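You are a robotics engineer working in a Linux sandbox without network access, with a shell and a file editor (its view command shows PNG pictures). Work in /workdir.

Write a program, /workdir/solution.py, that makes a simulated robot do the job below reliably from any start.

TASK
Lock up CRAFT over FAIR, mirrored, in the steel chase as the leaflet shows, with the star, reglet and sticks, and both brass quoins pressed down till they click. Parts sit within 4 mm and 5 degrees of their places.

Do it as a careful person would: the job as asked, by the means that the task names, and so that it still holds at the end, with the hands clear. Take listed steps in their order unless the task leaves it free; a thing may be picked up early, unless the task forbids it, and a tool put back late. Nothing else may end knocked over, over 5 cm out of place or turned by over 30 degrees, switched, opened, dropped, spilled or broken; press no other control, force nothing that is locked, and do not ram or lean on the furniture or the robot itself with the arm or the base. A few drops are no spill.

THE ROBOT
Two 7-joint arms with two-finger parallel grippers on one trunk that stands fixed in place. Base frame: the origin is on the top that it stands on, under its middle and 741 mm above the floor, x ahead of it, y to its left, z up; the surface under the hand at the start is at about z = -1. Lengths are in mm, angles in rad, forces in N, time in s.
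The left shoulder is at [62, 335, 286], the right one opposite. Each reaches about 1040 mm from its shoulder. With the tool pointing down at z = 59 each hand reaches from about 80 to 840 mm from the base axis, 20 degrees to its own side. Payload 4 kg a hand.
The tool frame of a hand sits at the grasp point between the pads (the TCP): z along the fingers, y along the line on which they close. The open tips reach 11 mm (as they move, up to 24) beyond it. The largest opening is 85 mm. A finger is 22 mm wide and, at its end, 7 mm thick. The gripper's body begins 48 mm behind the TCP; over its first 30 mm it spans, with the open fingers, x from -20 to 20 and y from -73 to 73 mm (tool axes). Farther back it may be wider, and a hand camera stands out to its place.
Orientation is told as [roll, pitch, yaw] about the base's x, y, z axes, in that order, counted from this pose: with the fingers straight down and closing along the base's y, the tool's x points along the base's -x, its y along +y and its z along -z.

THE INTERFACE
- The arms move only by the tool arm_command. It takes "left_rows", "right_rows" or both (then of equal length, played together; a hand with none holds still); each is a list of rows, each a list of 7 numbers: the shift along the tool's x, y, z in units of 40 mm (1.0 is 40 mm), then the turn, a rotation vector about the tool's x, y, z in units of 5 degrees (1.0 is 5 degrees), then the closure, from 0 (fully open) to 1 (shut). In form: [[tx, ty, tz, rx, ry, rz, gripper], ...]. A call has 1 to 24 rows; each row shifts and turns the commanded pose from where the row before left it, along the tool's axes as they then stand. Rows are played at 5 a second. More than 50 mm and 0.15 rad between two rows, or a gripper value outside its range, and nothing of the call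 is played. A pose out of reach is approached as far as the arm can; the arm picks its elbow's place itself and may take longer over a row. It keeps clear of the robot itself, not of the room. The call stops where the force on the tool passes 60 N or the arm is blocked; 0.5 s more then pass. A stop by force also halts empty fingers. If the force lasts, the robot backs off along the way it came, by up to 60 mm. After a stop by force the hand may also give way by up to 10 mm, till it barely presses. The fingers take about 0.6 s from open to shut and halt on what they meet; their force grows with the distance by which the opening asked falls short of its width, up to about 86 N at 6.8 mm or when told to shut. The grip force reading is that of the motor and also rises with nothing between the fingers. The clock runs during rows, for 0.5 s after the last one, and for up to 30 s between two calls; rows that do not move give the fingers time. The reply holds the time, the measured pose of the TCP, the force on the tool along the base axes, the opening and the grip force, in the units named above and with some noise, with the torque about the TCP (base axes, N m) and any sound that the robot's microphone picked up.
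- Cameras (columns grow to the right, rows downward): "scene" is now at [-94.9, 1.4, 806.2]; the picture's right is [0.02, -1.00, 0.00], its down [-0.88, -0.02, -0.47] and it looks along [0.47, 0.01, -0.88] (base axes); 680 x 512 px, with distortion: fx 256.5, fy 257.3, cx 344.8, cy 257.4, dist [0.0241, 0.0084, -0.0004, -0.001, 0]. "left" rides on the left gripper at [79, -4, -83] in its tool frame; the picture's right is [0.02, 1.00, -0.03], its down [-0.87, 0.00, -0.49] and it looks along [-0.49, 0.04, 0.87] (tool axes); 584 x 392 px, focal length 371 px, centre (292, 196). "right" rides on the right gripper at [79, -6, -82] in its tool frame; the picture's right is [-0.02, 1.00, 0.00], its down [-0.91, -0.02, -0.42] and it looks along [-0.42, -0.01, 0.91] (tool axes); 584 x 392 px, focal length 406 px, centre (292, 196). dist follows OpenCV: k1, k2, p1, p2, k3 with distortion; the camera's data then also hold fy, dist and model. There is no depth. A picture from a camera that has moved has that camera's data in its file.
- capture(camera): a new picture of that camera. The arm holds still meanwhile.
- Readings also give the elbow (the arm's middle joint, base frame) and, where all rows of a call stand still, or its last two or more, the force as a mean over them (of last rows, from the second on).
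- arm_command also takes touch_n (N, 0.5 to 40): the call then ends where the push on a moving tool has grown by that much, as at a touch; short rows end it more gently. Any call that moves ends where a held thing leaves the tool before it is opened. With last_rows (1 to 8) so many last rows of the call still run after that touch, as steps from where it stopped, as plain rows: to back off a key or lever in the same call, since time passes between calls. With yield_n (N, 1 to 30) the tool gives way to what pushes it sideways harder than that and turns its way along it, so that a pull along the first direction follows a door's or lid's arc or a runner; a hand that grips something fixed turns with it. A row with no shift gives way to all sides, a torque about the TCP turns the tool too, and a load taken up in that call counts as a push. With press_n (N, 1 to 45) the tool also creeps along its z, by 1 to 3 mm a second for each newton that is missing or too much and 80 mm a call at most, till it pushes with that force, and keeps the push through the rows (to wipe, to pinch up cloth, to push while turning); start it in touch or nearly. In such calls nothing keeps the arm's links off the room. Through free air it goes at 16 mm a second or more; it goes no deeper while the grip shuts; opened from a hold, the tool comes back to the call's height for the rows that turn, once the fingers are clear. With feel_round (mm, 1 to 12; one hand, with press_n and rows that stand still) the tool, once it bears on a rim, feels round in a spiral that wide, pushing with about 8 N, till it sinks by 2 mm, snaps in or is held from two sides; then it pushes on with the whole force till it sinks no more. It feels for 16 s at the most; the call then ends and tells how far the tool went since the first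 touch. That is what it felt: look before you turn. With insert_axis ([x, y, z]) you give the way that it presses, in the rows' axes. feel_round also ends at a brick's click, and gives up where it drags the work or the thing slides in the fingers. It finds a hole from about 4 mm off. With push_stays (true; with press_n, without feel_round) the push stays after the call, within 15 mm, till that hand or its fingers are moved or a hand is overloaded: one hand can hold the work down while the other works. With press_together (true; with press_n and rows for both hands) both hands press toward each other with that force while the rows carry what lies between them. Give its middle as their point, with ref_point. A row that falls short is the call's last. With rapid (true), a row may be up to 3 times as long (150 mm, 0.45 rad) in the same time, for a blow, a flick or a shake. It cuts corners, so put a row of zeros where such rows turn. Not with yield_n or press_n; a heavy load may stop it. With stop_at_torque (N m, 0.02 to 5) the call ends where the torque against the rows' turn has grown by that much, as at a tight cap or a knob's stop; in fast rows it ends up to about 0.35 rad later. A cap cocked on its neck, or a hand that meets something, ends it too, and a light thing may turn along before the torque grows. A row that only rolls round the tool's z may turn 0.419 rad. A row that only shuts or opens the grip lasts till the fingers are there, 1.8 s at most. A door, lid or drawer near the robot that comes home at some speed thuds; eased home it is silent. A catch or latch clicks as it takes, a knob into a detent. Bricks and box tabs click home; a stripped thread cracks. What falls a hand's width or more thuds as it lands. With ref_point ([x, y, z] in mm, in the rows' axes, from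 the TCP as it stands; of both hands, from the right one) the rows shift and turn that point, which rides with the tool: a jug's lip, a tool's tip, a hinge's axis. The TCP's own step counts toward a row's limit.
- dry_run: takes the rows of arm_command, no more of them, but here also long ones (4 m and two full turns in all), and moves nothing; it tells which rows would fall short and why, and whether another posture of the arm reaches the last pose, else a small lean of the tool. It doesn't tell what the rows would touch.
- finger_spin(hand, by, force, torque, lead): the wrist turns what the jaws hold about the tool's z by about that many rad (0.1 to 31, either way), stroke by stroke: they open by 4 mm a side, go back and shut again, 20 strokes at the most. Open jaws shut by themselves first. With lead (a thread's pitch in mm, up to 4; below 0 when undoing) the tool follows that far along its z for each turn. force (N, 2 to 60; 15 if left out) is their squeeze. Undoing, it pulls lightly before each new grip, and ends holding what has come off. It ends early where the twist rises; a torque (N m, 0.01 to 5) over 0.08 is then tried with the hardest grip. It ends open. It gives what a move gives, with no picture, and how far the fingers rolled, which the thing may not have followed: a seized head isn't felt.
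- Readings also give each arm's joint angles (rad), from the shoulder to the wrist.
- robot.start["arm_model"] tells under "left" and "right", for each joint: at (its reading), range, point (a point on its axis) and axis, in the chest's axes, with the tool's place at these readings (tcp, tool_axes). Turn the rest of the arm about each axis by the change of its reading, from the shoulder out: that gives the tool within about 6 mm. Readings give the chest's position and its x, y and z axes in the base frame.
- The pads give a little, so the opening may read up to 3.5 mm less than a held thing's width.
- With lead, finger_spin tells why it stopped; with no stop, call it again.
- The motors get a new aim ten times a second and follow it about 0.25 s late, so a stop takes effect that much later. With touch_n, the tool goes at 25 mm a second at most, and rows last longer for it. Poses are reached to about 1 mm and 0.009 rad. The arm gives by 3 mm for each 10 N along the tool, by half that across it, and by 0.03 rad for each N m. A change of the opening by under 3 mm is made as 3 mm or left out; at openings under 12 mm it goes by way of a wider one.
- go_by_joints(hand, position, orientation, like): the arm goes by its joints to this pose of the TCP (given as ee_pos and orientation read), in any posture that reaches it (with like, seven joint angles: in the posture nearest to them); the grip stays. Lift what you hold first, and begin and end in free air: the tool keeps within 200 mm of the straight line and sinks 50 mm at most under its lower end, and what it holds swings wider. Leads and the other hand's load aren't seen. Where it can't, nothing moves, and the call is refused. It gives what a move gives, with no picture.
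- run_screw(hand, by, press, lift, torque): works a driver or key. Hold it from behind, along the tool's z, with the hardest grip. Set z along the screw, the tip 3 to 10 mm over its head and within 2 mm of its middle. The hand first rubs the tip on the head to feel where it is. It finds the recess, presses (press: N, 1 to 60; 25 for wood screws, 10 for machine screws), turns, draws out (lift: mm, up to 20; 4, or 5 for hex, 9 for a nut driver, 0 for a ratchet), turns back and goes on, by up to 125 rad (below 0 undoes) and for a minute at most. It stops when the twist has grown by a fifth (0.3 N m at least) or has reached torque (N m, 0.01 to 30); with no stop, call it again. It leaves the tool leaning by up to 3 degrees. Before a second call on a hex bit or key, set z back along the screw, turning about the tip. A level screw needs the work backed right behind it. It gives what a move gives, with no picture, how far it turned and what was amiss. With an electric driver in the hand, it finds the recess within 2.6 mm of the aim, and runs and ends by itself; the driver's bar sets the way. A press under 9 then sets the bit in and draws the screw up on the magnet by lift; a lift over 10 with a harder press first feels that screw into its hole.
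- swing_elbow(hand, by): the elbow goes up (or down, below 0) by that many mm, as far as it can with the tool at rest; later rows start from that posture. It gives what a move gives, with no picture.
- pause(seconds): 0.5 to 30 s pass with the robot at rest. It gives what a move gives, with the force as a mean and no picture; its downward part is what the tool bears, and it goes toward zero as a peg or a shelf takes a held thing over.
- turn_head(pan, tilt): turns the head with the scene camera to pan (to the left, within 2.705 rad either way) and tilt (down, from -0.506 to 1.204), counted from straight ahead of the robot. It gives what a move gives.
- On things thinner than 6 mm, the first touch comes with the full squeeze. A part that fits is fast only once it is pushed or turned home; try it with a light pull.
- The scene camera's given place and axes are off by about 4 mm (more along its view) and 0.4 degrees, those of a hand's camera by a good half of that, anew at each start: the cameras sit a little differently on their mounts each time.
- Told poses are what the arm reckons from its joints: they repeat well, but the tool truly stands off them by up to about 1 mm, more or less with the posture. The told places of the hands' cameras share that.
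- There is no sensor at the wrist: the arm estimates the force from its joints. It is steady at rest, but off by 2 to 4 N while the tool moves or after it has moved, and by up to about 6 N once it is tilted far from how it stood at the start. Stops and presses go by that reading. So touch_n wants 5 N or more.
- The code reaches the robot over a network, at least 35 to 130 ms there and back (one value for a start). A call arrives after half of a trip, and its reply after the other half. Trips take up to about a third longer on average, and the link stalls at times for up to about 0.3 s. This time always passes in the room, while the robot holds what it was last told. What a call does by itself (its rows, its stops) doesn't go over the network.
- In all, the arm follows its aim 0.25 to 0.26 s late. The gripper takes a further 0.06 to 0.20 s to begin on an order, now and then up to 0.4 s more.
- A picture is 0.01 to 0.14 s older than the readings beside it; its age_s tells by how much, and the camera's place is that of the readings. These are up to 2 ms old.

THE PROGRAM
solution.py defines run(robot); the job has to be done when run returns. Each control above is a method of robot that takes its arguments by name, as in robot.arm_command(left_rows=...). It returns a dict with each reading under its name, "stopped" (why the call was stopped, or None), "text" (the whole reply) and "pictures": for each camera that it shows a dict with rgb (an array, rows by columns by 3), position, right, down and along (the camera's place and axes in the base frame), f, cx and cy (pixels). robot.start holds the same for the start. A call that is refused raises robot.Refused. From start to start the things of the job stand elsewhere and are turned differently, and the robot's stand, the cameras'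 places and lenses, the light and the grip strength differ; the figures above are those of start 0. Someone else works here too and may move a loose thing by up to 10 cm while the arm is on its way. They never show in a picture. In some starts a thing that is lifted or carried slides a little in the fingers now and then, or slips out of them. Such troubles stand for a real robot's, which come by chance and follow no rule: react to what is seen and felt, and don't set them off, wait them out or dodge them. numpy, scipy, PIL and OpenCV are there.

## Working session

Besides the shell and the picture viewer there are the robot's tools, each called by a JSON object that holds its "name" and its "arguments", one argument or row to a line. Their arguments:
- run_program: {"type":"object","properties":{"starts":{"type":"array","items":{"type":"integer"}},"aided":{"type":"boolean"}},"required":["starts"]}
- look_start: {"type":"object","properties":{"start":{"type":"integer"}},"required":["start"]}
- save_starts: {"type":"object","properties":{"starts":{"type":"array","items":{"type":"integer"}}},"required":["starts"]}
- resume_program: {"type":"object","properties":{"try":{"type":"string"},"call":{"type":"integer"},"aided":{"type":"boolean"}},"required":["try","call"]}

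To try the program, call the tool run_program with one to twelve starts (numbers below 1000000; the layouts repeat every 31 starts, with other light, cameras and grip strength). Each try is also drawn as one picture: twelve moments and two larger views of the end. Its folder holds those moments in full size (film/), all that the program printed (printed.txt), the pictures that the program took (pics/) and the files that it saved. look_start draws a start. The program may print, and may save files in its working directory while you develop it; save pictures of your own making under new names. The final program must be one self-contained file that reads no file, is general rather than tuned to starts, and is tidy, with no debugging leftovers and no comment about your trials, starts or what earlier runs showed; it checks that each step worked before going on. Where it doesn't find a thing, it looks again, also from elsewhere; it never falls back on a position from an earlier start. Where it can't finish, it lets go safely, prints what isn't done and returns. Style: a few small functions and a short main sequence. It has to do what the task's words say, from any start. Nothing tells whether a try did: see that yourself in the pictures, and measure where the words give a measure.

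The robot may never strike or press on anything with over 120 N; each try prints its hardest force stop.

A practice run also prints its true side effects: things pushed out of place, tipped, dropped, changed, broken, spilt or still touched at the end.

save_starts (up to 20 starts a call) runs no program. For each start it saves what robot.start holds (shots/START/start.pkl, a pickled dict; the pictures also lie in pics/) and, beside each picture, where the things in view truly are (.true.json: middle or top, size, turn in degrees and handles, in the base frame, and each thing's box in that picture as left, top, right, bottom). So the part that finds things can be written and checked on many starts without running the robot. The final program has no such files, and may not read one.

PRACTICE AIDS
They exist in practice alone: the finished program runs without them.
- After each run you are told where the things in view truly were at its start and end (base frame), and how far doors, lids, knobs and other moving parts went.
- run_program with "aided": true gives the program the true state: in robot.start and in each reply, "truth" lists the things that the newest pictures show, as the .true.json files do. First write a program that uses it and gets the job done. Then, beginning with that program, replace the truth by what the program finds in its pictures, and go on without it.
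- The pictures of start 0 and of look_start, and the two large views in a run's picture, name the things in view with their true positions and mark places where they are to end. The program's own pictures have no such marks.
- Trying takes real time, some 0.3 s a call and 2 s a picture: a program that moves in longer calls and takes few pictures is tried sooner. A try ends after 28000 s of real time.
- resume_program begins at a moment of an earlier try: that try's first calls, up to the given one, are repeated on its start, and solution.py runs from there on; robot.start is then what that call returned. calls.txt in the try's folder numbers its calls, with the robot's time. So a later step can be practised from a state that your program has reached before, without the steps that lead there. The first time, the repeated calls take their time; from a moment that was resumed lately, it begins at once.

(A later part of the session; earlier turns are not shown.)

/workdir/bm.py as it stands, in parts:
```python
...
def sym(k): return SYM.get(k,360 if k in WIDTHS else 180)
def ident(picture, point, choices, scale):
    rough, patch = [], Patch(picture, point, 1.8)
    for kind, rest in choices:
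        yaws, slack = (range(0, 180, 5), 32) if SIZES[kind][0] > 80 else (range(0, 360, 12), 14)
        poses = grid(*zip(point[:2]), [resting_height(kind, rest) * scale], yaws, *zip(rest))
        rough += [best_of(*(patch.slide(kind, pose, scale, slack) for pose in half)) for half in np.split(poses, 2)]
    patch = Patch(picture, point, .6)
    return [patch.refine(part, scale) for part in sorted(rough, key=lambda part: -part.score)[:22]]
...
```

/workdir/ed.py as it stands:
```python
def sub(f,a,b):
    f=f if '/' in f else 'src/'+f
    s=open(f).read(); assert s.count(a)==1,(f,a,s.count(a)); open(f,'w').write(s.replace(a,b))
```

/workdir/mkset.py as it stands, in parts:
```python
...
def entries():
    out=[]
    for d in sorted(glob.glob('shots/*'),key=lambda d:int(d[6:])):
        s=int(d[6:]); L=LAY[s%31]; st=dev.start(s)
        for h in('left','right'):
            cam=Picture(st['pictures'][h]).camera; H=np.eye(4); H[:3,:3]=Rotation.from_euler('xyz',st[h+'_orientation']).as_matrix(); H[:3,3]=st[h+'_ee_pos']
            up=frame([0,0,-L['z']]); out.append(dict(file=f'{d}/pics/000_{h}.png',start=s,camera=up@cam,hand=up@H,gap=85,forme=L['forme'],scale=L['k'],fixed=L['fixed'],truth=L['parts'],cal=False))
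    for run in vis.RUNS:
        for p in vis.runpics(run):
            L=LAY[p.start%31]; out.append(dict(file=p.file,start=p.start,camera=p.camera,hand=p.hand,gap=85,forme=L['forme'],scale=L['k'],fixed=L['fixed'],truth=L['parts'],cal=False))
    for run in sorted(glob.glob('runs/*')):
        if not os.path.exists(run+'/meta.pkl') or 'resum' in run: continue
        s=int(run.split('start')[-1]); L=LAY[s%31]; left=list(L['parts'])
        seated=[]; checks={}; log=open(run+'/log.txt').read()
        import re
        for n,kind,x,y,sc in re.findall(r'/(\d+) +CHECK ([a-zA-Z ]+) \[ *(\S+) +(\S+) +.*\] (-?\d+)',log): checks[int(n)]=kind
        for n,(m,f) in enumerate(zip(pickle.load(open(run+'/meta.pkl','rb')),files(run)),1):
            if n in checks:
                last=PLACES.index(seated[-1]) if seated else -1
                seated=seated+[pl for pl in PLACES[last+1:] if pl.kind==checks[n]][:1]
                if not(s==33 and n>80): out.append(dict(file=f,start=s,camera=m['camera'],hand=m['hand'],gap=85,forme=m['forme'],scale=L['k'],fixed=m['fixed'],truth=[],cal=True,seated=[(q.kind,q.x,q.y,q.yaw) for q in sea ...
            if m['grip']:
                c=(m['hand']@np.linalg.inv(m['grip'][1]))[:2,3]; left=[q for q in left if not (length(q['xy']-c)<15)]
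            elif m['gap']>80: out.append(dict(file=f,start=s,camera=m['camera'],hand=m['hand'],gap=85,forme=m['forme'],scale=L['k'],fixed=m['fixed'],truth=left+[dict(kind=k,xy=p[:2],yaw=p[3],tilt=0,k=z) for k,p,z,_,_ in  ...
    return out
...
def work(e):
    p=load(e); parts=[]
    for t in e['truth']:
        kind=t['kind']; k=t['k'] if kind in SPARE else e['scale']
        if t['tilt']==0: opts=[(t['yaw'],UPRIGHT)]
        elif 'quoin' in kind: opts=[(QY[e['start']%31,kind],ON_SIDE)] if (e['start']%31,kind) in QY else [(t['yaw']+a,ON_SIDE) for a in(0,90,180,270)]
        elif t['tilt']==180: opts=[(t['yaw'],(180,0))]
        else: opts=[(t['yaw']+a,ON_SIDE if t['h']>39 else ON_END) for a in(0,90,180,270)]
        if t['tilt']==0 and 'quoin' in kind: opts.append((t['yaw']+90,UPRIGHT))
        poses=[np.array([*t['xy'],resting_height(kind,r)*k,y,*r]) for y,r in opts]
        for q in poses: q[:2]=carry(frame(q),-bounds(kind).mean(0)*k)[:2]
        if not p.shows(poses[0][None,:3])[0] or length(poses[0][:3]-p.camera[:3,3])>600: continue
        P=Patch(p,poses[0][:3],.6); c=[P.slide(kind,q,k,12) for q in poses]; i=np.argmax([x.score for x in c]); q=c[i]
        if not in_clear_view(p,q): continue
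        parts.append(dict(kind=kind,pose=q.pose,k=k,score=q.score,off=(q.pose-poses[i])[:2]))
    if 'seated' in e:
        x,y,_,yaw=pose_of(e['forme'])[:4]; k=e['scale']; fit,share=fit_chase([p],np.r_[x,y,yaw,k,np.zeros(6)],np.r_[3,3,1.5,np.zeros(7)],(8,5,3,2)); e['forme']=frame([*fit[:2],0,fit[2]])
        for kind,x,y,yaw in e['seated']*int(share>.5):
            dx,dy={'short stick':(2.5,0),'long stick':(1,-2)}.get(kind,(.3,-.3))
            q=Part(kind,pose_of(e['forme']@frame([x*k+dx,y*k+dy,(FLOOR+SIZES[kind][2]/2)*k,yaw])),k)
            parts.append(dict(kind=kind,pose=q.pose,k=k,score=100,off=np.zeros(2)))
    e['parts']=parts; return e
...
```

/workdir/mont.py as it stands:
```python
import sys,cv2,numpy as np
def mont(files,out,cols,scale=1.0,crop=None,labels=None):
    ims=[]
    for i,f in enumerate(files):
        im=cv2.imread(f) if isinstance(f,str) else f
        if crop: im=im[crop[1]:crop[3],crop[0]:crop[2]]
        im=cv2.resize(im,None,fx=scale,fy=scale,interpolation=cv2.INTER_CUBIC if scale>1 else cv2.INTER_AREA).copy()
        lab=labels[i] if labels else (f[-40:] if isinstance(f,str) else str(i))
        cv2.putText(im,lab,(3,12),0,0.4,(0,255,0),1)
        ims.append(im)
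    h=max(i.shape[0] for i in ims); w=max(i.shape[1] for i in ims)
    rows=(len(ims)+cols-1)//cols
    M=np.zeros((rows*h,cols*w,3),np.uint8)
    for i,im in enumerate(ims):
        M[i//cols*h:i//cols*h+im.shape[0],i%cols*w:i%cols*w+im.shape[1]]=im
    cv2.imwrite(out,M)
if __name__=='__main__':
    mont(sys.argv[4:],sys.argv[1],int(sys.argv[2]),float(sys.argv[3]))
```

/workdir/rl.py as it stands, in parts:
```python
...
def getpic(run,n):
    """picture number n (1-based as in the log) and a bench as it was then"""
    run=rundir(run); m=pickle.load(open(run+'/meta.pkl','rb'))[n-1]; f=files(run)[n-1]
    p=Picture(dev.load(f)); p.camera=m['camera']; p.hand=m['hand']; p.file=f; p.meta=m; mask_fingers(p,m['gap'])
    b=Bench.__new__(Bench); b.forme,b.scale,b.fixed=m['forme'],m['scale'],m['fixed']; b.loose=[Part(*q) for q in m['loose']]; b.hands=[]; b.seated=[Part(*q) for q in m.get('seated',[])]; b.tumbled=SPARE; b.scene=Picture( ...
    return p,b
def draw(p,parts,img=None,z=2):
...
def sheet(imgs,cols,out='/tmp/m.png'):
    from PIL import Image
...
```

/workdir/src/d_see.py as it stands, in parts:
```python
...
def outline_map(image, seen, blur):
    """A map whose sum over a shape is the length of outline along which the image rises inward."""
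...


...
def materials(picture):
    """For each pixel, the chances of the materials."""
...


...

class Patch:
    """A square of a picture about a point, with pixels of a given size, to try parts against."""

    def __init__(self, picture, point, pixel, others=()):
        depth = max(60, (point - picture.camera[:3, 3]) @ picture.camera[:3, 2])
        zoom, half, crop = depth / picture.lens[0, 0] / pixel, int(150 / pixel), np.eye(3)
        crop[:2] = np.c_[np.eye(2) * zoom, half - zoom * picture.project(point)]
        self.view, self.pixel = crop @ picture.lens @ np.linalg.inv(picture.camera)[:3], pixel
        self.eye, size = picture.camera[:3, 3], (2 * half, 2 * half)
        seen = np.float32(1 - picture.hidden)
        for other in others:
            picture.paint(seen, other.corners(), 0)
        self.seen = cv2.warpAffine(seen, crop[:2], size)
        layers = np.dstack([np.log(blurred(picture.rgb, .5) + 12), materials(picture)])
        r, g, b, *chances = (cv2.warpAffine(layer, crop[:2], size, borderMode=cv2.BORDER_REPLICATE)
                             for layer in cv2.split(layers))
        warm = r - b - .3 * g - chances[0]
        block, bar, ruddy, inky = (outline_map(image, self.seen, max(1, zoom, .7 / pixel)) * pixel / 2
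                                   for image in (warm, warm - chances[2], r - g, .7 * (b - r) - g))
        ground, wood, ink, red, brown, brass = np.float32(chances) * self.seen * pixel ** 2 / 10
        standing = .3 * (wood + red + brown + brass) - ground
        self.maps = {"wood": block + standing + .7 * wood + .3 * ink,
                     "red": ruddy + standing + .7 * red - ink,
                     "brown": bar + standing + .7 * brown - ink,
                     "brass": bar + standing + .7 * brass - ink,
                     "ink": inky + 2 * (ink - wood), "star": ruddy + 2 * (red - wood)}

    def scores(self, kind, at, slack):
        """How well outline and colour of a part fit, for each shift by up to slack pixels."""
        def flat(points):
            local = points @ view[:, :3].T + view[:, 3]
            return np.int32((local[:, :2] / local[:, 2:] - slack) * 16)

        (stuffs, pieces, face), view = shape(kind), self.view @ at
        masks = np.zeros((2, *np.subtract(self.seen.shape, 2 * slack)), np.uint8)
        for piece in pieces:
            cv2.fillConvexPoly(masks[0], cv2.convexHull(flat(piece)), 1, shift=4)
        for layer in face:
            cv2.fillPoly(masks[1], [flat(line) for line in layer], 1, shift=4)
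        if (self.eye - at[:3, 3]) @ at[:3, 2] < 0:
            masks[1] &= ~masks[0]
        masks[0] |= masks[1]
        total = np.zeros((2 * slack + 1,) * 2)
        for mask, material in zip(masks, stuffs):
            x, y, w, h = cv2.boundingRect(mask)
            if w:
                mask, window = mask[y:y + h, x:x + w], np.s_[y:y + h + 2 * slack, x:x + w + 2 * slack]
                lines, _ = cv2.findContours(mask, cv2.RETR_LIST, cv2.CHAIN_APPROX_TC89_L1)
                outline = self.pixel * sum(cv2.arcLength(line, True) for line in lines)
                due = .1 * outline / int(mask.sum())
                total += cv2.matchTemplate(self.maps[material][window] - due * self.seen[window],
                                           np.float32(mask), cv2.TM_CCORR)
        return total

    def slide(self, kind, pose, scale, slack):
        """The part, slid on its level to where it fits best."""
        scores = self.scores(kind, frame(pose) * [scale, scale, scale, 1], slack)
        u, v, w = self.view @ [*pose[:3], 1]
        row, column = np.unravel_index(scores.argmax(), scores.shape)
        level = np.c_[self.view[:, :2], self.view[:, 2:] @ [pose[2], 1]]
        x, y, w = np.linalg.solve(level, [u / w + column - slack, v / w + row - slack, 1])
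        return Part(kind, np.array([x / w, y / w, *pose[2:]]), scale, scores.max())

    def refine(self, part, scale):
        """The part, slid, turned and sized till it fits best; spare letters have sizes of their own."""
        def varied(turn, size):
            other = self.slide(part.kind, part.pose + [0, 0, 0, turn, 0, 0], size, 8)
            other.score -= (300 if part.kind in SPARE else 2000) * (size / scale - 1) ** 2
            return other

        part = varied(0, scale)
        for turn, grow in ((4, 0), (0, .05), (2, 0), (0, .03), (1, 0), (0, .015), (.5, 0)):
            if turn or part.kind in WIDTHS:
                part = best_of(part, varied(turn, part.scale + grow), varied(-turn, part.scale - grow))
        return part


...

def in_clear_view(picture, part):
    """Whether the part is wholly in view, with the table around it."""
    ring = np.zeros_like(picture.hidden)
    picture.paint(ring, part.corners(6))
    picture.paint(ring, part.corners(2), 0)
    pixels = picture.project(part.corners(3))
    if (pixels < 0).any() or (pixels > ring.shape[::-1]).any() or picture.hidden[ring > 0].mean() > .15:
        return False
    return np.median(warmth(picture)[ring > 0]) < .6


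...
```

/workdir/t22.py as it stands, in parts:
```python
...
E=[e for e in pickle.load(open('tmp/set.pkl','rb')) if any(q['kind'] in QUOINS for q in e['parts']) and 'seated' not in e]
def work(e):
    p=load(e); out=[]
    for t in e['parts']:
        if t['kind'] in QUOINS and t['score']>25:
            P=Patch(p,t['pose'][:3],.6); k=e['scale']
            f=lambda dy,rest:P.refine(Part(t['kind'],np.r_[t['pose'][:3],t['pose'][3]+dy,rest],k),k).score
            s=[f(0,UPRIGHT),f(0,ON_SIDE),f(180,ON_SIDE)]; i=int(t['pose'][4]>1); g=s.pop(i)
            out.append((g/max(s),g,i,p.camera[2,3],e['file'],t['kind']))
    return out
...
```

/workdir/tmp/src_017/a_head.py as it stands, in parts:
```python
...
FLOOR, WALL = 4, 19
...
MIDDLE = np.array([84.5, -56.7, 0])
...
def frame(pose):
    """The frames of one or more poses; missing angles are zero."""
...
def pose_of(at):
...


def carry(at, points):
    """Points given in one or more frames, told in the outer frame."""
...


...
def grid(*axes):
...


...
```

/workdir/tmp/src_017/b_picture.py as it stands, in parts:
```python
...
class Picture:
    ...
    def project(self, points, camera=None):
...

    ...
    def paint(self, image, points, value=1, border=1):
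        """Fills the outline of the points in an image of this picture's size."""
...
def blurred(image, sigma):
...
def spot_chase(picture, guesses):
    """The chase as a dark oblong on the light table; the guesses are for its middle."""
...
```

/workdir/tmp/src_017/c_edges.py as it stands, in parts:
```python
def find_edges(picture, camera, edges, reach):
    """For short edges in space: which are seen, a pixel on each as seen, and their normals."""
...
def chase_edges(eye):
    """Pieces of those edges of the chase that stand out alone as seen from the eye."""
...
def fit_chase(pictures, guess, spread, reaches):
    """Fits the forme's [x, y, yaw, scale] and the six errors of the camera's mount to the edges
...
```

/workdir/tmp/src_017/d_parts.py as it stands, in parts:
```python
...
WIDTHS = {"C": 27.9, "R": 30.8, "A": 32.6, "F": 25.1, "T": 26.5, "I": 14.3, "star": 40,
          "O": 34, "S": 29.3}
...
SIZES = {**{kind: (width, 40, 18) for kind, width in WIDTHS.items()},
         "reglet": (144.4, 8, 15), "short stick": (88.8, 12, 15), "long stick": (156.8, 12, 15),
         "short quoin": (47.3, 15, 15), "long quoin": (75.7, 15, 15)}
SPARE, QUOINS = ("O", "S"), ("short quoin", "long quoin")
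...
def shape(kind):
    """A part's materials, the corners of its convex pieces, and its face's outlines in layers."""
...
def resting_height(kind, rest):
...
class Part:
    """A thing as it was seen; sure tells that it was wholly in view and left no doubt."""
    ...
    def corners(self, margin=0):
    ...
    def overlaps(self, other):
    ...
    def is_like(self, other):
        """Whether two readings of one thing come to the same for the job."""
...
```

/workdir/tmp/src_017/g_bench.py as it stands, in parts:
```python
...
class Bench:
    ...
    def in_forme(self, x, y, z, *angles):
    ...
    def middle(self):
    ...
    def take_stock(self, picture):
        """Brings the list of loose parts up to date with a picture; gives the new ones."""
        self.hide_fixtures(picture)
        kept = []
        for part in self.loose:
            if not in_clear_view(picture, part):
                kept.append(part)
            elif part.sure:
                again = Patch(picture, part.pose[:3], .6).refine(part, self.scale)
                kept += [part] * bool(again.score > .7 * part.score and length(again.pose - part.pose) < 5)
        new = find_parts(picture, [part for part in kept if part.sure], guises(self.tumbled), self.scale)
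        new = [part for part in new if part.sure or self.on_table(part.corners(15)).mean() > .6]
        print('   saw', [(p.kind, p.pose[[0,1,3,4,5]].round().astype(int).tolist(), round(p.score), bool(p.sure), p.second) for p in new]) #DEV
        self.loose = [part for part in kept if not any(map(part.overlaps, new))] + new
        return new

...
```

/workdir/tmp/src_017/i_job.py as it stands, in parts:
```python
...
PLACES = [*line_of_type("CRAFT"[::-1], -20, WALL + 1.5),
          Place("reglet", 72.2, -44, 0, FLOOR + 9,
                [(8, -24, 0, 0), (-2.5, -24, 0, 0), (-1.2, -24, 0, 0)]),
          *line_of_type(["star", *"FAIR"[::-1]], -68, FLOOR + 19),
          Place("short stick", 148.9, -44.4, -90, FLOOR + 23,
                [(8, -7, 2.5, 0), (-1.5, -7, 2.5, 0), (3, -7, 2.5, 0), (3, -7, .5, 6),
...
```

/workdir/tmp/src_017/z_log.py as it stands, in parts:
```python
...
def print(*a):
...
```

View /tmp/m.png

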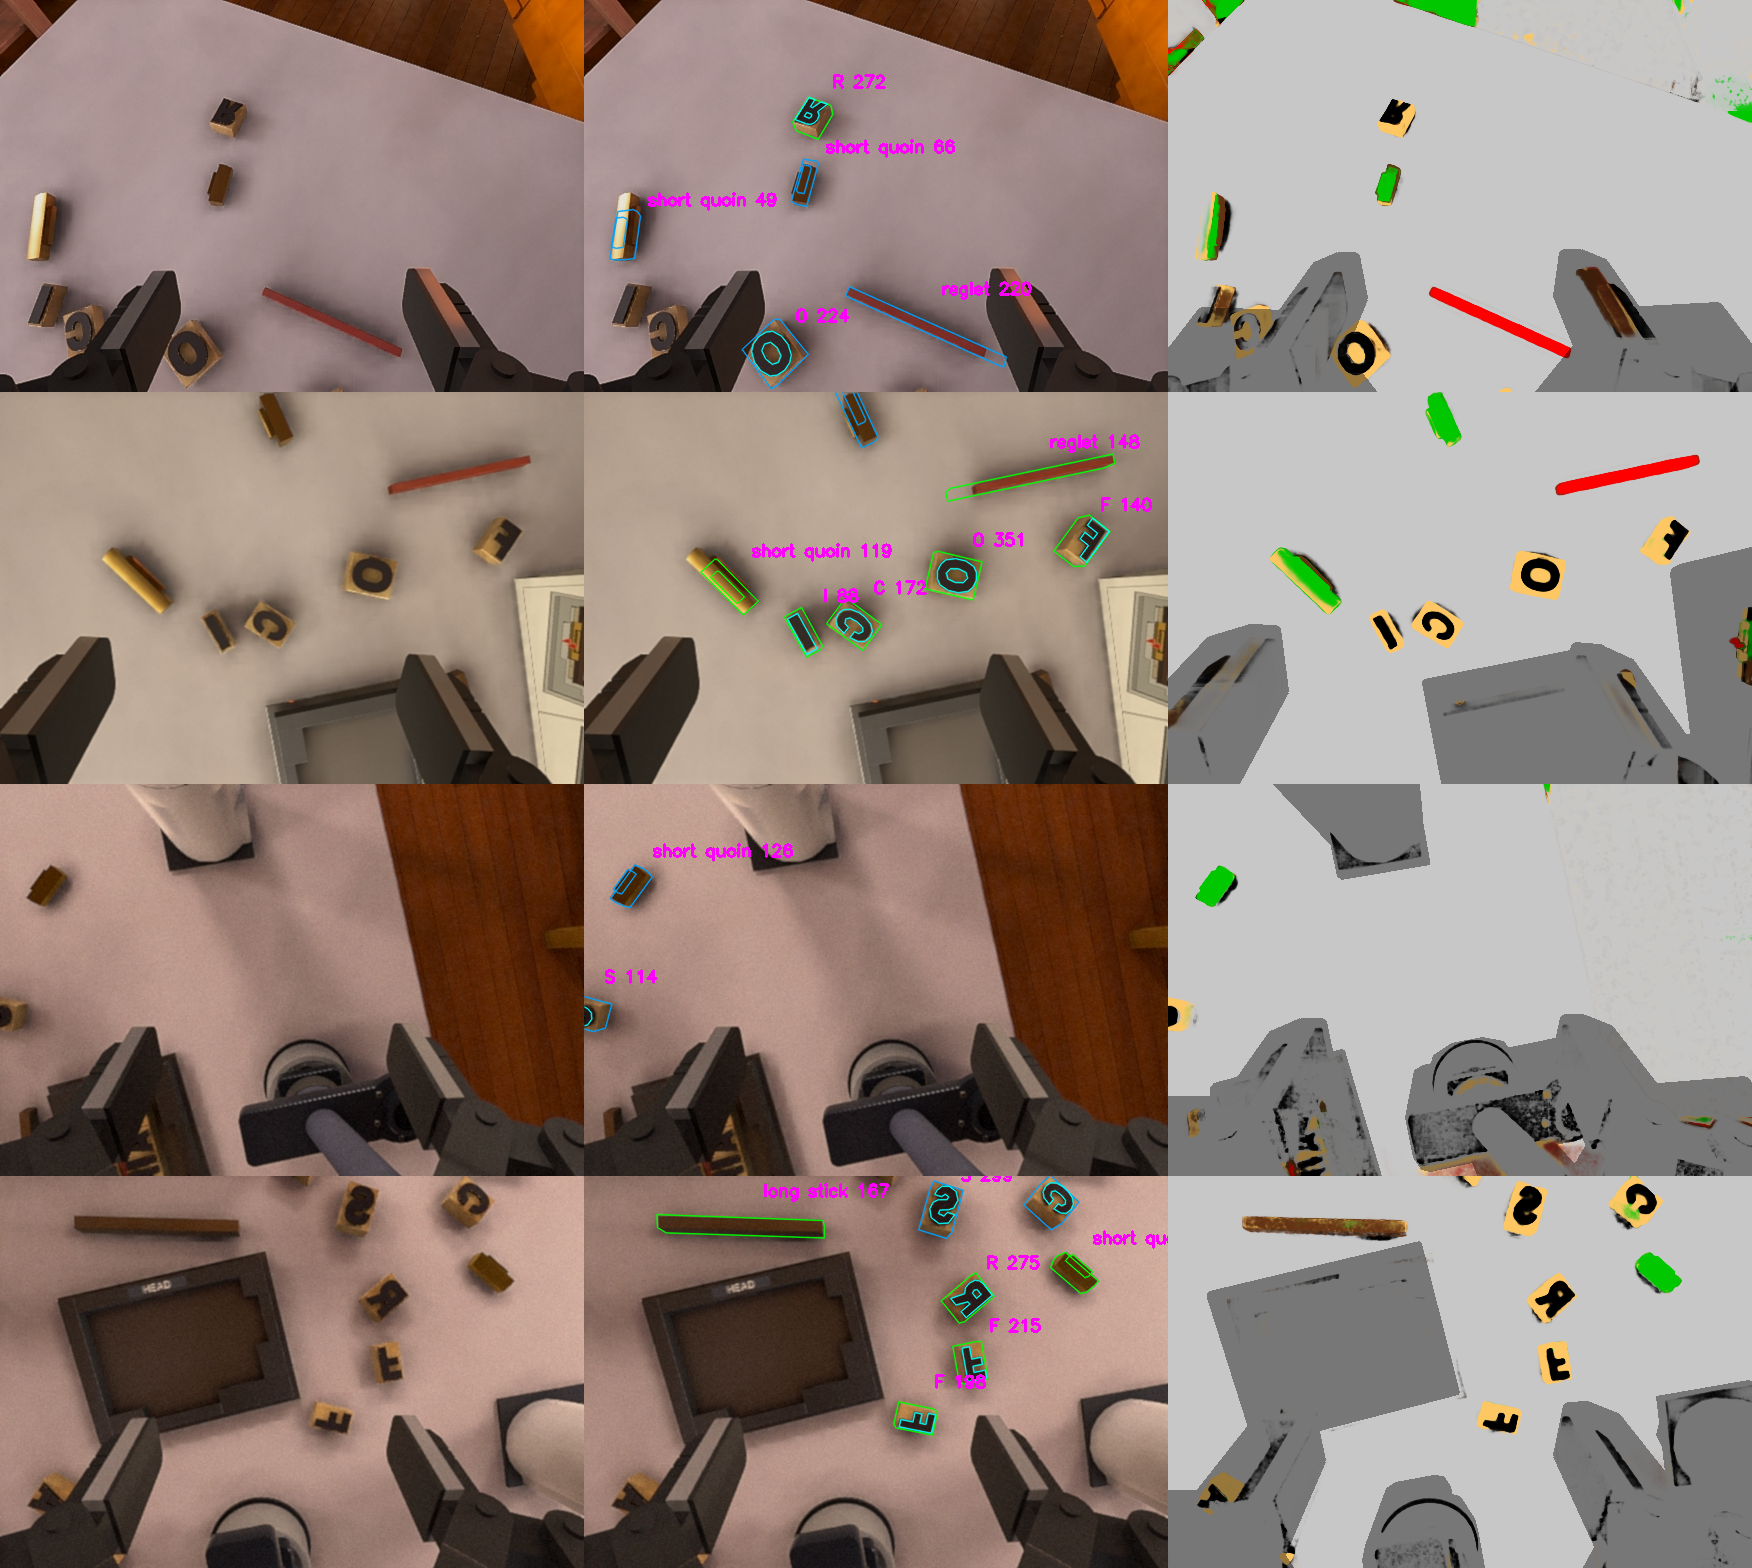

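```bash
cd /workdir && cat > t23.py <<'E'
from rl import *
import re, collections
R=collections.defaultdict(list)
for run in sorted(glob.glob('runs/01*')):
    if not os.path.exists(run+'/meta.pkl'): continue
    log=open(run+'/log.txt').read(); last=-1
    for n,kind in re.findall(r'/(\d+) +CHECK ([a-zA-Z ]+) \[',log):
        last=next(i for i in range(last+1,15) if PLACES[i].kind==kind); place=PLACES[last]
        p,b=getpic(run,int(n)); x,y,_,yaw=pose_of(b.forme)[:4]
        fit,share=fit_chase([p],np.r_[x,y,yaw,b.scale,np.zeros(6)],np.r_[3,3,1.5,np.zeros(7)],(8,5,3,2)); b.forme=frame([*fit[:2],0,fit[2]])
        due=b.in_forme(place.x, place.y, FLOOR + SIZES[place.kind][2] / 2, place.yaw)
        seen=Patch(p,due[:3,3],.6).refine(Part(kind,pose_of(due),b.scale),b.scale)
        R[last,kind].append((run[5:].replace('start',''),*pose_of(np.linalg.inv(due)@frame(seen.pose))[[0,1,3]].round(1).tolist(),round(seen.score),round(share,2)))
for k in sorted(R): print(k,' | '.join(' '.join(map(str,r[1:])) for r in R[k]))
print([r[0] for r in R[0,'T']])
E
python3 t23.py; grep -h "held" runs/017_start22[47]/log.txt | cut -c1-80 | paste - - -
```

```text
(0, 'T') 1.1 -0.6 1.0 231 0.79 | -0.3 -0.5 -2.0 226 0.73 | -0.8 -0.2 -0.5 179 0.88 | -0.5 -1.1 0.0 166 0.88 | -0.0 0.0 -0.0 187 0.89 | -0.5 0.3 0.0 166 0.9 | 0.0 0.0 -1.0 247 0.51
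(1, 'F') 2.0 0.0 2.0 222 0.71 | -0.3 -0.5 1.0 240 0.66 | 1.4 -0.1 -1.5 135 0.84 | 0.3 0.5 0.0 186 0.89 | -0.3 0.5 -1.5 167 0.75 | 0.0 0.0 1.0 175 0.9 | -0.5 0.3 -0.0 239 0.78
(2, 'A') 2.5 0.2 -1.5 294 0.66 | 0.0 0.0 -1.0 305 0.62 | 0.3 0.5 -0.0 230 0.88 | 0.8 0.3 1.0 225 0.9 | 0.4 0.5 -0.5 239 0.89 | 0.2 -0.8 0.5 220 0.9 | -0.5 0.3 -0.0 293 0.73
(3, 'R') 0.6 0.2 0.5 268 0.71 | 0.8 0.2 -1.0 297 0.71 | 1.9 0.1 3.0 199 0.85 | 0.6 -0.2 -1.5 231 0.92 | 1.1 0.5 1.0 210 0.77 | 0.5 -0.3 -0.0 238 0.9 | -0.0 -0.0 -1.0 295 0.79
(4, 'C') 0.3 -0.5 -2.5 263 0.74 | 1.0 -0.9 0.5 205 0.71 | 0.3 0.5 4.0 183 0.89 | 0.5 0.3 1.0 186 0.78 | -0.3 -0.5 -2.0 200 0.9 | -1.0 -0.6 0.0 272 0.55
(5, 'reglet') 2.3 -1.1 0.0 261 0.6 | -0.3 -0.5 0.0 253 0.65 | 0.8 -0.3 -0.0 209 0.84 | 0.6 -0.6 0.0 215 0.85 | 1.1 -0.8 -0.0 160 0.78 | 0.5 -0.3 0.0 219 0.9
(6, 'star') 2.4 -1.0 1.0 365 0.59 | 1.4 -1.2 -1.5 344 0.5 | 1.6 -0.7 0.5 235 0.84 | 0.5 -0.3 -0.0 283 0.88 | -0.2 0.5 0.0 231 0.82 | 0.5 -0.3 0.0 270 0.9
(7, 'R') 0.8 0.1 0.5 277 0.67 | 2.9 -1.1 4.0 218 0.64 | 0.1 -0.9 0.5 233 0.9 | 0.4 0.5 0.0 240 0.84
(8, 'I') -3.9 -1.7 -0.0 118 0.71 | -0.2 -1.3 0.0 128 0.75 | -1.3 -2.0 1.0 89 0.89 | -0.0 -0.9 -4.0 99 0.91 | 0.9 -0.8 1.0 113 0.89 | 0.5 0.4 -0.0 104 0.82
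(9, 'A') -1.3 -0.2 -0.0 206 0.67 | 1.0 -2.9 -2.5 229 0.62 | -3.5 -2.0 -3.0 202 0.89 | 0.3 -0.8 -0.0 205 0.89 | 1.9 -1.5 -1.5 228 0.9 | -0.0 -0.0 2.0 199 0.8
(10, 'F') 0.8 -2.0 -0.5 174 0.71 | 0.6 -1.6 4.0 136 0.92 | 0.5 -2.5 -1.0 122 0.57 | 0.2 -0.8 -0.0 152 0.84
(11, 'short stick') 1.3 2.3 -7.5 157 0.68 | 0.8 2.9 0.0 137 0.57 | 2.5 3.5 1.5 103 0.84 | 0.5 2.6 2.5 112 0.89 | 0.9 3.3 0.0 105 0.89 | 1.0 3.8 0.0 139 0.9
(12, 'long stick') -0.5 -3.5 0.0 330 0.61 | 0.8 -3.6 0.0 235 0.71 | 1.8 -2.5 0.0 287 0.59 | 1.7 -3.8 1.5 198 0.79 | 0.7 -3.2 0.0 287 0.78
(13, 'short quoin') -0.3 -0.5 1.0 113 0.77 | -0.4 -0.5 0.5 101 0.74 | -0.3 -0.5 0.5 96 0.86
(14, 'long quoin') -0.2 0.6 -0.5 199 0.48 | -0.5 0.3 -0.5 179 0.82 | -0.8 -0.1 0.0 172 0.7 | -0.2 0.8 0.5 169 0.88
['011_33', '011_36', '011_38', '011_41', '017_224', '017_227', '017_36']
108/22    held [ 1.49 -0.06  0.5 ] 0.985 156	135/26    held [-1.47 -0.01 -0.  ] 1.0 190	161/30    held [ 0.75 -0.03  1.  ] 1.0 90
187/34    held [0.74 0.6  1.  ] 1.0 240	209/38    held [-0.72  0.6   4.  ] 1.015 192	232/42    held [ 0.01  0.6  -0.5 ] 1.0 140
259/46    held [-0.  -0.  -0.5] 0.969 249	334/54    held [-0.74  0.03 -1.5 ] 0.949 64	356/58    held [ 1.39 -1.85  2.  ] 1.051 36
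378/62    held [ 0.75 -0.03 -1.5 ] 1.0 106	405/66    held [-0.  -0.   1.5] 1.0 108	442/74    held [-0.77 -0.57  0.5 ] 1.0 72
470/78    held [-1.5  -0.54 -0.5 ] 1.0 83	515/84    held [ 0.04  0.6  -1.5 ] 1.0 65	576/91    held [0. 0. 0.] 1.0 104
95/20    held [0.08 0.6  0.5 ] 1.0 145	117/24    held [ 0.09  0.6  -0.  ] 1.0 104	139/28    held [ 0.08  0.6  -0.5 ] 1.0 129
161/32    held [0.08 0.6  2.  ] 1.015 131	183/36    held [ 0. -0.  1.] 1.0 175	205/40    held [-0.63  0.65  0.  ] 1.0 125
232/44    held [-0.64  0.65 -0.5 ] 1.0 211	255/47    ! ['stopped in row 4 (left hand): the held thing left the tool; the co	284/53    held [-0.   0.   0.5] 1.015 240
306/57    held [-0.47 -3.03  1.  ] 1.036 143	328/61    held [ 0.73  0.03 -1.  ] 1.02 212	350/65    held [-2.98  1.08  0.  ] 1.0 160
375/69    held [-0.8  -0.55 -0.  ] 1.0 75	406/73    held [ 0.67  0.63 -0.5 ] 1.0 158	470/81    held [ 0.8   0.55 -1.5 ] 1.0 64
1199/222    held [0.17 1.2  1.  ] 1.0 94		
```

```bash
cd /workdir && python3 - <<'E'
s=open('src/d_see.py').read()
a=s.index('class Patch:'); b=s.index('def in_clear_view')
new='''class Patch:
    """A picture laid flat on a square about a point, with pixels of a given size."""

    def __init__(self, picture, point, pixel, beside=(), beneath=()):
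        half, view = int(150 / pixel), picture.lens @ np.linalg.inv(picture.camera)[:3]
        plane = np.c_[view[:, :2] * pixel, view @ [*point[:2] - half * pixel, point[2], 1]]
        self.view, self.eye, self.pixel = np.linalg.solve(plane, view), picture.camera[:3, 3], pixel

        def flat(layer, border=cv2.BORDER_REPLICATE):
            return cv2.warpPerspective(layer, np.linalg.inv(plane), (2 * half,) * 2, borderMode=border)

        seen = np.float32(1 - picture.hidden)
        for part in beside:
            picture.paint(seen, part.corners(), 0)
        self.seen = flat(seen, cv2.BORDER_CONSTANT)
        layers = np.dstack([np.log(blurred(picture.rgb, .5) + 12), materials(picture)])
        blur = max(pixel, .7, view[2] @ [*point, 1] / picture.lens[0, 0]) / pixel
        self.maps = evidence([flat(layer) for layer in cv2.split(layers)], self.seen, pixel, blur)
        explained = np.zeros_like(self.seen)
        for part in sorted(beneath, key=lambda part: part.kind in WIDTHS):
            masks = self.masks(part, 0)
            explained[masks[0][1] > 0] = 0
            explained += sum(mask * self.maps[material] for material, mask in masks)
        for material in ("wood", "red", "brown", "brass"):
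            self.maps[material] -= explained

    def masks(self, part, slack):
        """The materials of a part and of its face, each with the pixels that it covers."""
        def flat(points):
            local = points * part.scale @ view[:, :3].T + view[:, 3]
            return np.int32((local[:, :2] / local[:, 2:] - slack) * 16)

        (stuffs, pieces, face), at = shape(part.kind), frame(part.pose)
        view, masks = self.view @ at, np.zeros((2, *np.subtract(self.seen.shape, 2 * slack)), np.uint8)
        for piece in pieces:
            cv2.fillConvexPoly(masks[0], cv2.convexHull(flat(piece)), 1, shift=4)
        for layer in face:
            cv2.fillPoly(masks[1], [flat(line) for line in layer], 1, shift=4)
        if (self.eye - at[:3, 3]) @ at[:3, 2] < 0:
            masks[1] &= ~masks[0]
        masks[0] |= masks[1]
        return list(zip(stuffs, masks))

    def scores(self, part, slack):
        """How well outline and colour of a part fit, for each shift by up to slack pixels."""
        total = np.zeros((2 * slack + 1,) * 2)
        for material, mask in self.masks(part, slack):
            x, y, w, h = cv2.boundingRect(mask)
            if w:
                mask, window = mask[y:y + h, x:x + w], np.s_[y:y + h + 2 * slack, x:x + w + 2 * slack]
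                lines, _ = cv2.findContours(mask, cv2.RETR_LIST, cv2.CHAIN_APPROX_TC89_L1)
                outline = self.pixel * sum(cv2.arcLength(line, True) for line in lines)
                due = .1 * outline / int(mask.sum())
                total += cv2.matchTemplate(self.maps[material][window] - due * self.seen[window],
                                           np.float32(mask), cv2.TM_CCORR)
        return total


def best_of(*parts):
    return max(parts, key=lambda part: part.score)


def slide(patches, part, slack):
    """The part, slid on its level to where it fits best."""
    scores = np.mean([patch.scores(part, slack) for patch in patches], 0)
    _, score, _, at = cv2.minMaxLoc(scores)
    shift = np.subtract(at, slack) * patches[0].pixel
    return Part(part.kind, part.pose + [*shift, 0, 0, 0, 0], part.scale, score)


def refine(patch, part, scale):
    """The part, slid, turned and sized till it fits best; spare letters have sizes of their own."""
    def varied(turn, size):
        other = slide([patch], Part(part.kind, part.pose + [0, 0, 0, turn, 0, 0], size), 8)
        other.score -= (300 if part.kind in SPARE else 2000) * (size / scale - 1) ** 2
        return other

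    part = varied(0, scale)
    for turn, grow in ((4, 0), (0, .05), (2, 0), (0, .03), (1, 0), (0, .015), (.5, 0)):
        if turn or part.kind in WIDTHS:
            part = best_of(part, varied(turn, part.scale + grow), varied(-turn, part.scale - grow))
    return part


def likely_parts(patches, ground, choices, scale):
    """Rough readings of what rests near a point, the best first; choices are (kind, rest)."""
    rough = []
    for kind, rest in choices:
        yaws, slack = (range(0, 180, 5), 32) if SIZES[kind][0] > 80 else (range(0, 360, 12), 14)
        poses = grid(*zip(ground + (0, 0, resting_height(kind, rest) * scale)), yaws, *zip(rest))
        rough += [best_of(*(slide(patches, Part(kind, pose, scale), slack) for pose in half))
                  for half in np.split(poses, 2)]
    return sorted(rough, key=lambda part: -part.score)


def identify(picture, point, choices, scale, others):
    """The part on the table that best explains the picture near a point."""
    rough = likely_parts([Patch(picture, point, 1.8, others)], point * (1, 1, 0), choices, scale)
    patch = Patch(picture, point, .6, others)
    fine = [refine(patch, part, scale) for part in rough[:22]]
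    part = best_of(*fine)
    rivals = [other.score for other in fine if part.overlaps(other) and not part.is_like(other)]
    part.second = round(max([0, *rivals])) #DEV
    part.sure = part.score > 1.04 * max([65, *rivals]) and in_clear_view(picture, part)
    return part


'''
s=s[:a]+new+s[b:]
s=s.replace('''class Patch:''','''def evidence(layers, seen, pixel, blur):
    """For each material, a map whose sum over a shape tells how well such a thing fits there."""
    r, g, b, *chances = layers
    warm = r - b - .3 * g - chances[0]
    block, bar, ruddy, inky = (outline_map(image, seen, blur) * pixel / 2
                               for image in (warm, warm - chances[2], r - g, .7 * (b - r) - g))
    ground, wood, ink, red, brown, brass = np.float32(chances) * seen * pixel ** 2 / 10
    standing = .3 * (wood + red + brown + brass) - ground
    return {"wood": block + standing + .7 * wood + .3 * ink,
            "red": ruddy + standing + .7 * red - ink,
            "brown": bar + standing + .7 * brown - ink,
            "brass": bar + standing + .7 * brass - ink,
            "ink": inky + 2 * (ink - wood),
            "star": ruddy + 2 * (red - wood)}


class Patch:''')
open('src/d_see.py','w').write(s)
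s=open('bm.py').read()
a=s.index('def ident('); b=s.index('def work(')
s=s[:a]+'''def ident(picture, point, choices, scale):
    rough = likely_parts([Patch(picture, point, 1.8)], point * (1, 1, 0), choices, scale)
    patch = Patch(picture, point, .6)
    return [refine(patch, part, scale) for part in rough[:22]]
'''+s[b:]
open('bm.py','w').write(s)
from ed import sub
sub('./mkset.py','P.slide(kind,q,k,12)','slide([P],Part(kind,q,k),12)')
sub('./t22.py','P.refine(','refine(P,')
sub('./t23.py','Patch(p,due[:3,3],.6).refine(','refine(Patch(p,due[:3,3],.6),')
sub('g_bench.py','Patch(picture, part.pose[:3], .6).refine(part, self.scale)','refine(Patch(picture, part.pose[:3], .6), part, self.scale)')
E
time python3 bm.py 3 ""; python3 t22.py | head -4
```

```text
{} 409 wrong 1 (needed 1 ) margins [0.09 0.15 0.24 0.34] off [1.4  3.44 5.75] rank [0.   2.92 9.  ] yaw [0.5 1.  2. ]
   111 6 long quoin [89.9  0. ] 419 255 250 ('long quoin', [0.0, 0.0]) 2
   645 1 short stick [0. 0.] 226 30 43 ('I', [0.0, 0.0]) 0
131
0 17 [1.281, 1.288, 1.299, 1.309, 1.348, 1.419] [ 98.07  98.11  98.18 103.02 125.64 153.6 ]
1 215 [0.979, 1.029, 1.077, 1.114, 1.192, 1.308] [ 40.12  96.03 117.81 124.33 141.12 179.23]
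[  0.98 119.87   1.   430.3 ] ('shots/187/pics/000_right.png', 'short quoin')
[  0.99 118.03   1.   408.  ] ('runs/017_start224/pics/467_left.png', 'short quoin')
real	2m11.925s
user	4m16.524s
sys	0m1.524s
```

```bash
cd /workdir && cat > t24.py <<'E'
from rl import *
for run in sorted(glob.glob('runs/01*'))+sorted(glob.glob('runs/00[78]*')):
    if not os.path.exists(run+'/meta.pkl'): continue
    for first in (1,7):
        P=[getpic(run,n) for n in range(first,first+6)]; b=P[0][1]; P=[p for p,_ in P]
        start=np.r_[b.middle(),pose_of(b.forme)[3],b.scale]; out=[]; t=time.time()
        for rough in [start]+[spot_chase(p,start)[0] for p in P]:
            guess = np.r_[carry(frame(rough[:4]), -MIDDLE * rough[4])[:2], rough[3:], np.zeros(6)]
            fit, share = fit_chase(P, guess, np.array([10, 10, 5, .1, 3, 3, 8, .5, .5, .5]), (10, 7, 4, 3, 2, 2)); out.append(f'{fit[3]:.3f}/{share:.2f}')
        print(run[5:],first,*out,round(time.time()-t))
E
python3 t24.py
```

```text
011_start33 1 1.137/0.86 1.137/0.85 1.220/0.55 1.137/0.75 1.222/0.63 1.135/0.84 1.080/0.75 6
011_start33 7 1.141/0.72 1.140/0.75 1.141/0.73 1.176/0.57 1.238/0.60 1.238/0.62 1.141/0.70 6
011_start36 1 1.092/0.80 1.098/0.81 1.098/0.81 1.098/0.79 1.098/0.80 1.098/0.81 1.098/0.81 5
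011_start36 7 1.097/0.90 1.097/0.88 1.097/0.90 1.097/0.88 1.097/0.89 1.097/0.88 1.097/0.89 4
011_start38 1 0.977/0.98 0.977/0.98 0.977/0.97 0.977/0.97 0.977/0.97 0.977/0.97 0.977/0.98 5
011_start38 7 0.979/0.94 0.979/0.93 0.979/0.94 0.979/0.94 0.979/0.94 0.979/0.94 0.979/0.94 4
011_start41 1 0.975/0.92 0.975/0.93 0.975/0.93 0.975/0.93 0.975/0.94 0.975/0.94 0.975/0.94 4
011_start41 7 0.978/0.86 0.978/0.85 0.978/0.87 0.978/0.85 0.978/0.87 0.978/0.87 0.978/0.88 5
017_start221 1 1.003/0.78 1.004/0.83 1.004/0.80 1.004/0.81 1.003/0.77 1.012/0.76 1.004/0.82 5
017_start221 7 1.004/0.87 1.175/0.66 1.004/0.87 1.004/0.88 1.004/0.86 1.004/0.88 1.005/0.88 5
017_start224 1 0.974/0.90 0.974/0.89 0.974/0.91 0.974/0.91 0.974/0.92 0.974/0.91 0.974/0.91 5
017_start224 7 0.979/0.94 0.979/0.95 0.979/0.95 0.979/0.95 0.979/0.95 0.979/0.95 0.979/0.95 5
017_start227 1 0.978/0.95 0.978/0.96 0.978/0.97 0.978/0.97 0.978/0.95 0.978/0.97 0.978/0.97 5
017_start227 7 0.977/0.96 0.976/0.96 0.976/0.96 0.976/0.96 0.976/0.96 0.976/0.95 0.976/0.96 4
017_start36 1 1.093/0.84 1.094/0.86 1.094/0.85 1.094/0.85 1.094/0.85 1.094/0.85 1.094/0.85 5
017_start36 7 1.099/0.88 1.098/0.87 1.098/0.88 1.098/0.87 1.098/0.88 1.098/0.87 1.098/0.88 5
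```

```bash
cd /workdir && cat > t25.py <<'E'
from rl import *
imgs=[]
run=sys.argv[1]
for first in (1,7):
    P=[getpic(run,n) for n in range(first,first+6)]; b=P[0][1]; P=[p for p,_ in P]
    start=np.r_[b.middle(),pose_of(b.forme)[3],b.scale]; rough=start
    guess = np.r_[carry(frame(rough[:4]), -MIDDLE * rough[4])[:2], rough[3:], np.zeros(6)]
    fit, share = fit_chase(P, guess, np.array([10, 10, 5, .1, 3, 3, 8, .5, .5, .5]), (10, 7, 4, 3, 2, 2)); print(start,fit,share)
    at=frame([*fit[:2],0,fit[2]])
    for p in P:
        print(spot_chase(p,start)); i=draw(p,[],z=1); cam=p.camera@frame(fit[4:])
        E=carry(at,chase_edges(carry(np.linalg.inv(at),cam[:3,3])/fit[3])*fit[3]); seen,px,nr=find_edges(p,cam,E,2)
        err=np.abs(((p.project(E[seen].mean(1),cam)-px)*nr).sum(1))
        for u,e in zip(p.project(E[seen].mean(1),cam),err): cv2.circle(i,tuple(np.int32(u.round()).tolist()),2,(0,255,0) if e<1 else (255,0,0),-1)
        imgs.append(i)
sheet(imgs,3)
E
python3 t25.py 011_start33
```

```text
[ 344.5  -180.5     0.    -84.      1.14] [390.96 -71.98 -83.59   1.14   0.41   0.23  -1.36  -0.17  -0.22   0.19] 0.8609625668449198
(array([ 340.5 , -173.5 ,    0.  ,  -84.25,    1.13]), np.float64(0.651254941672373))
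(array([ 341.  , -162.  ,    0.  ,  -84.25,    1.14]), np.float64(0.49111214469382924))
(array([ 342.  , -159.5 ,    0.  ,  -84.  ,    1.13]), np.float64(0.5902797144188234))
(array([ 343.5 , -155.5 ,    0.  ,  -83.75,    1.15]), np.float64(0.49661070283932796))
(array([ 343.  , -168.5 ,    0.  ,  -84.25,    1.14]), np.float64(0.7042119130456677))
(array([ 340.  , -163.  ,    0.  ,  -84.  ,    1.13]), np.float64(0.5201497181968402))
[ 337.58 -174.64    0.    -83.6     1.14] [392.61 -71.81 -83.64   1.14  -0.05  -0.58  -2.79   0.01  -0.06   0.11] 0.7232876712328767
(array([ 345.58, -168.64,    0.  ,  -83.85,    1.14]), np.float64(0.6405181572615282))
(array([ 341.58, -171.14,    0.  ,  -84.35,    1.12]), np.float64(0.6117622622208296))
(array([ 343.08, -163.64,    0.  ,  -83.1 ,    1.15]), np.float64(0.5529975627961133))
(array([ 341.08, -163.14,    0.  ,  -84.35,    1.13]), np.float64(0.5576254286382072))
(array([ 342.08, -162.14,    0.  ,  -84.35,    1.17]), np.float64(0.5135727847989565))
(array([ 343.58, -165.64,    0.  ,  -85.35,    1.1 ]), np.float64(0.49714402293827187))
```

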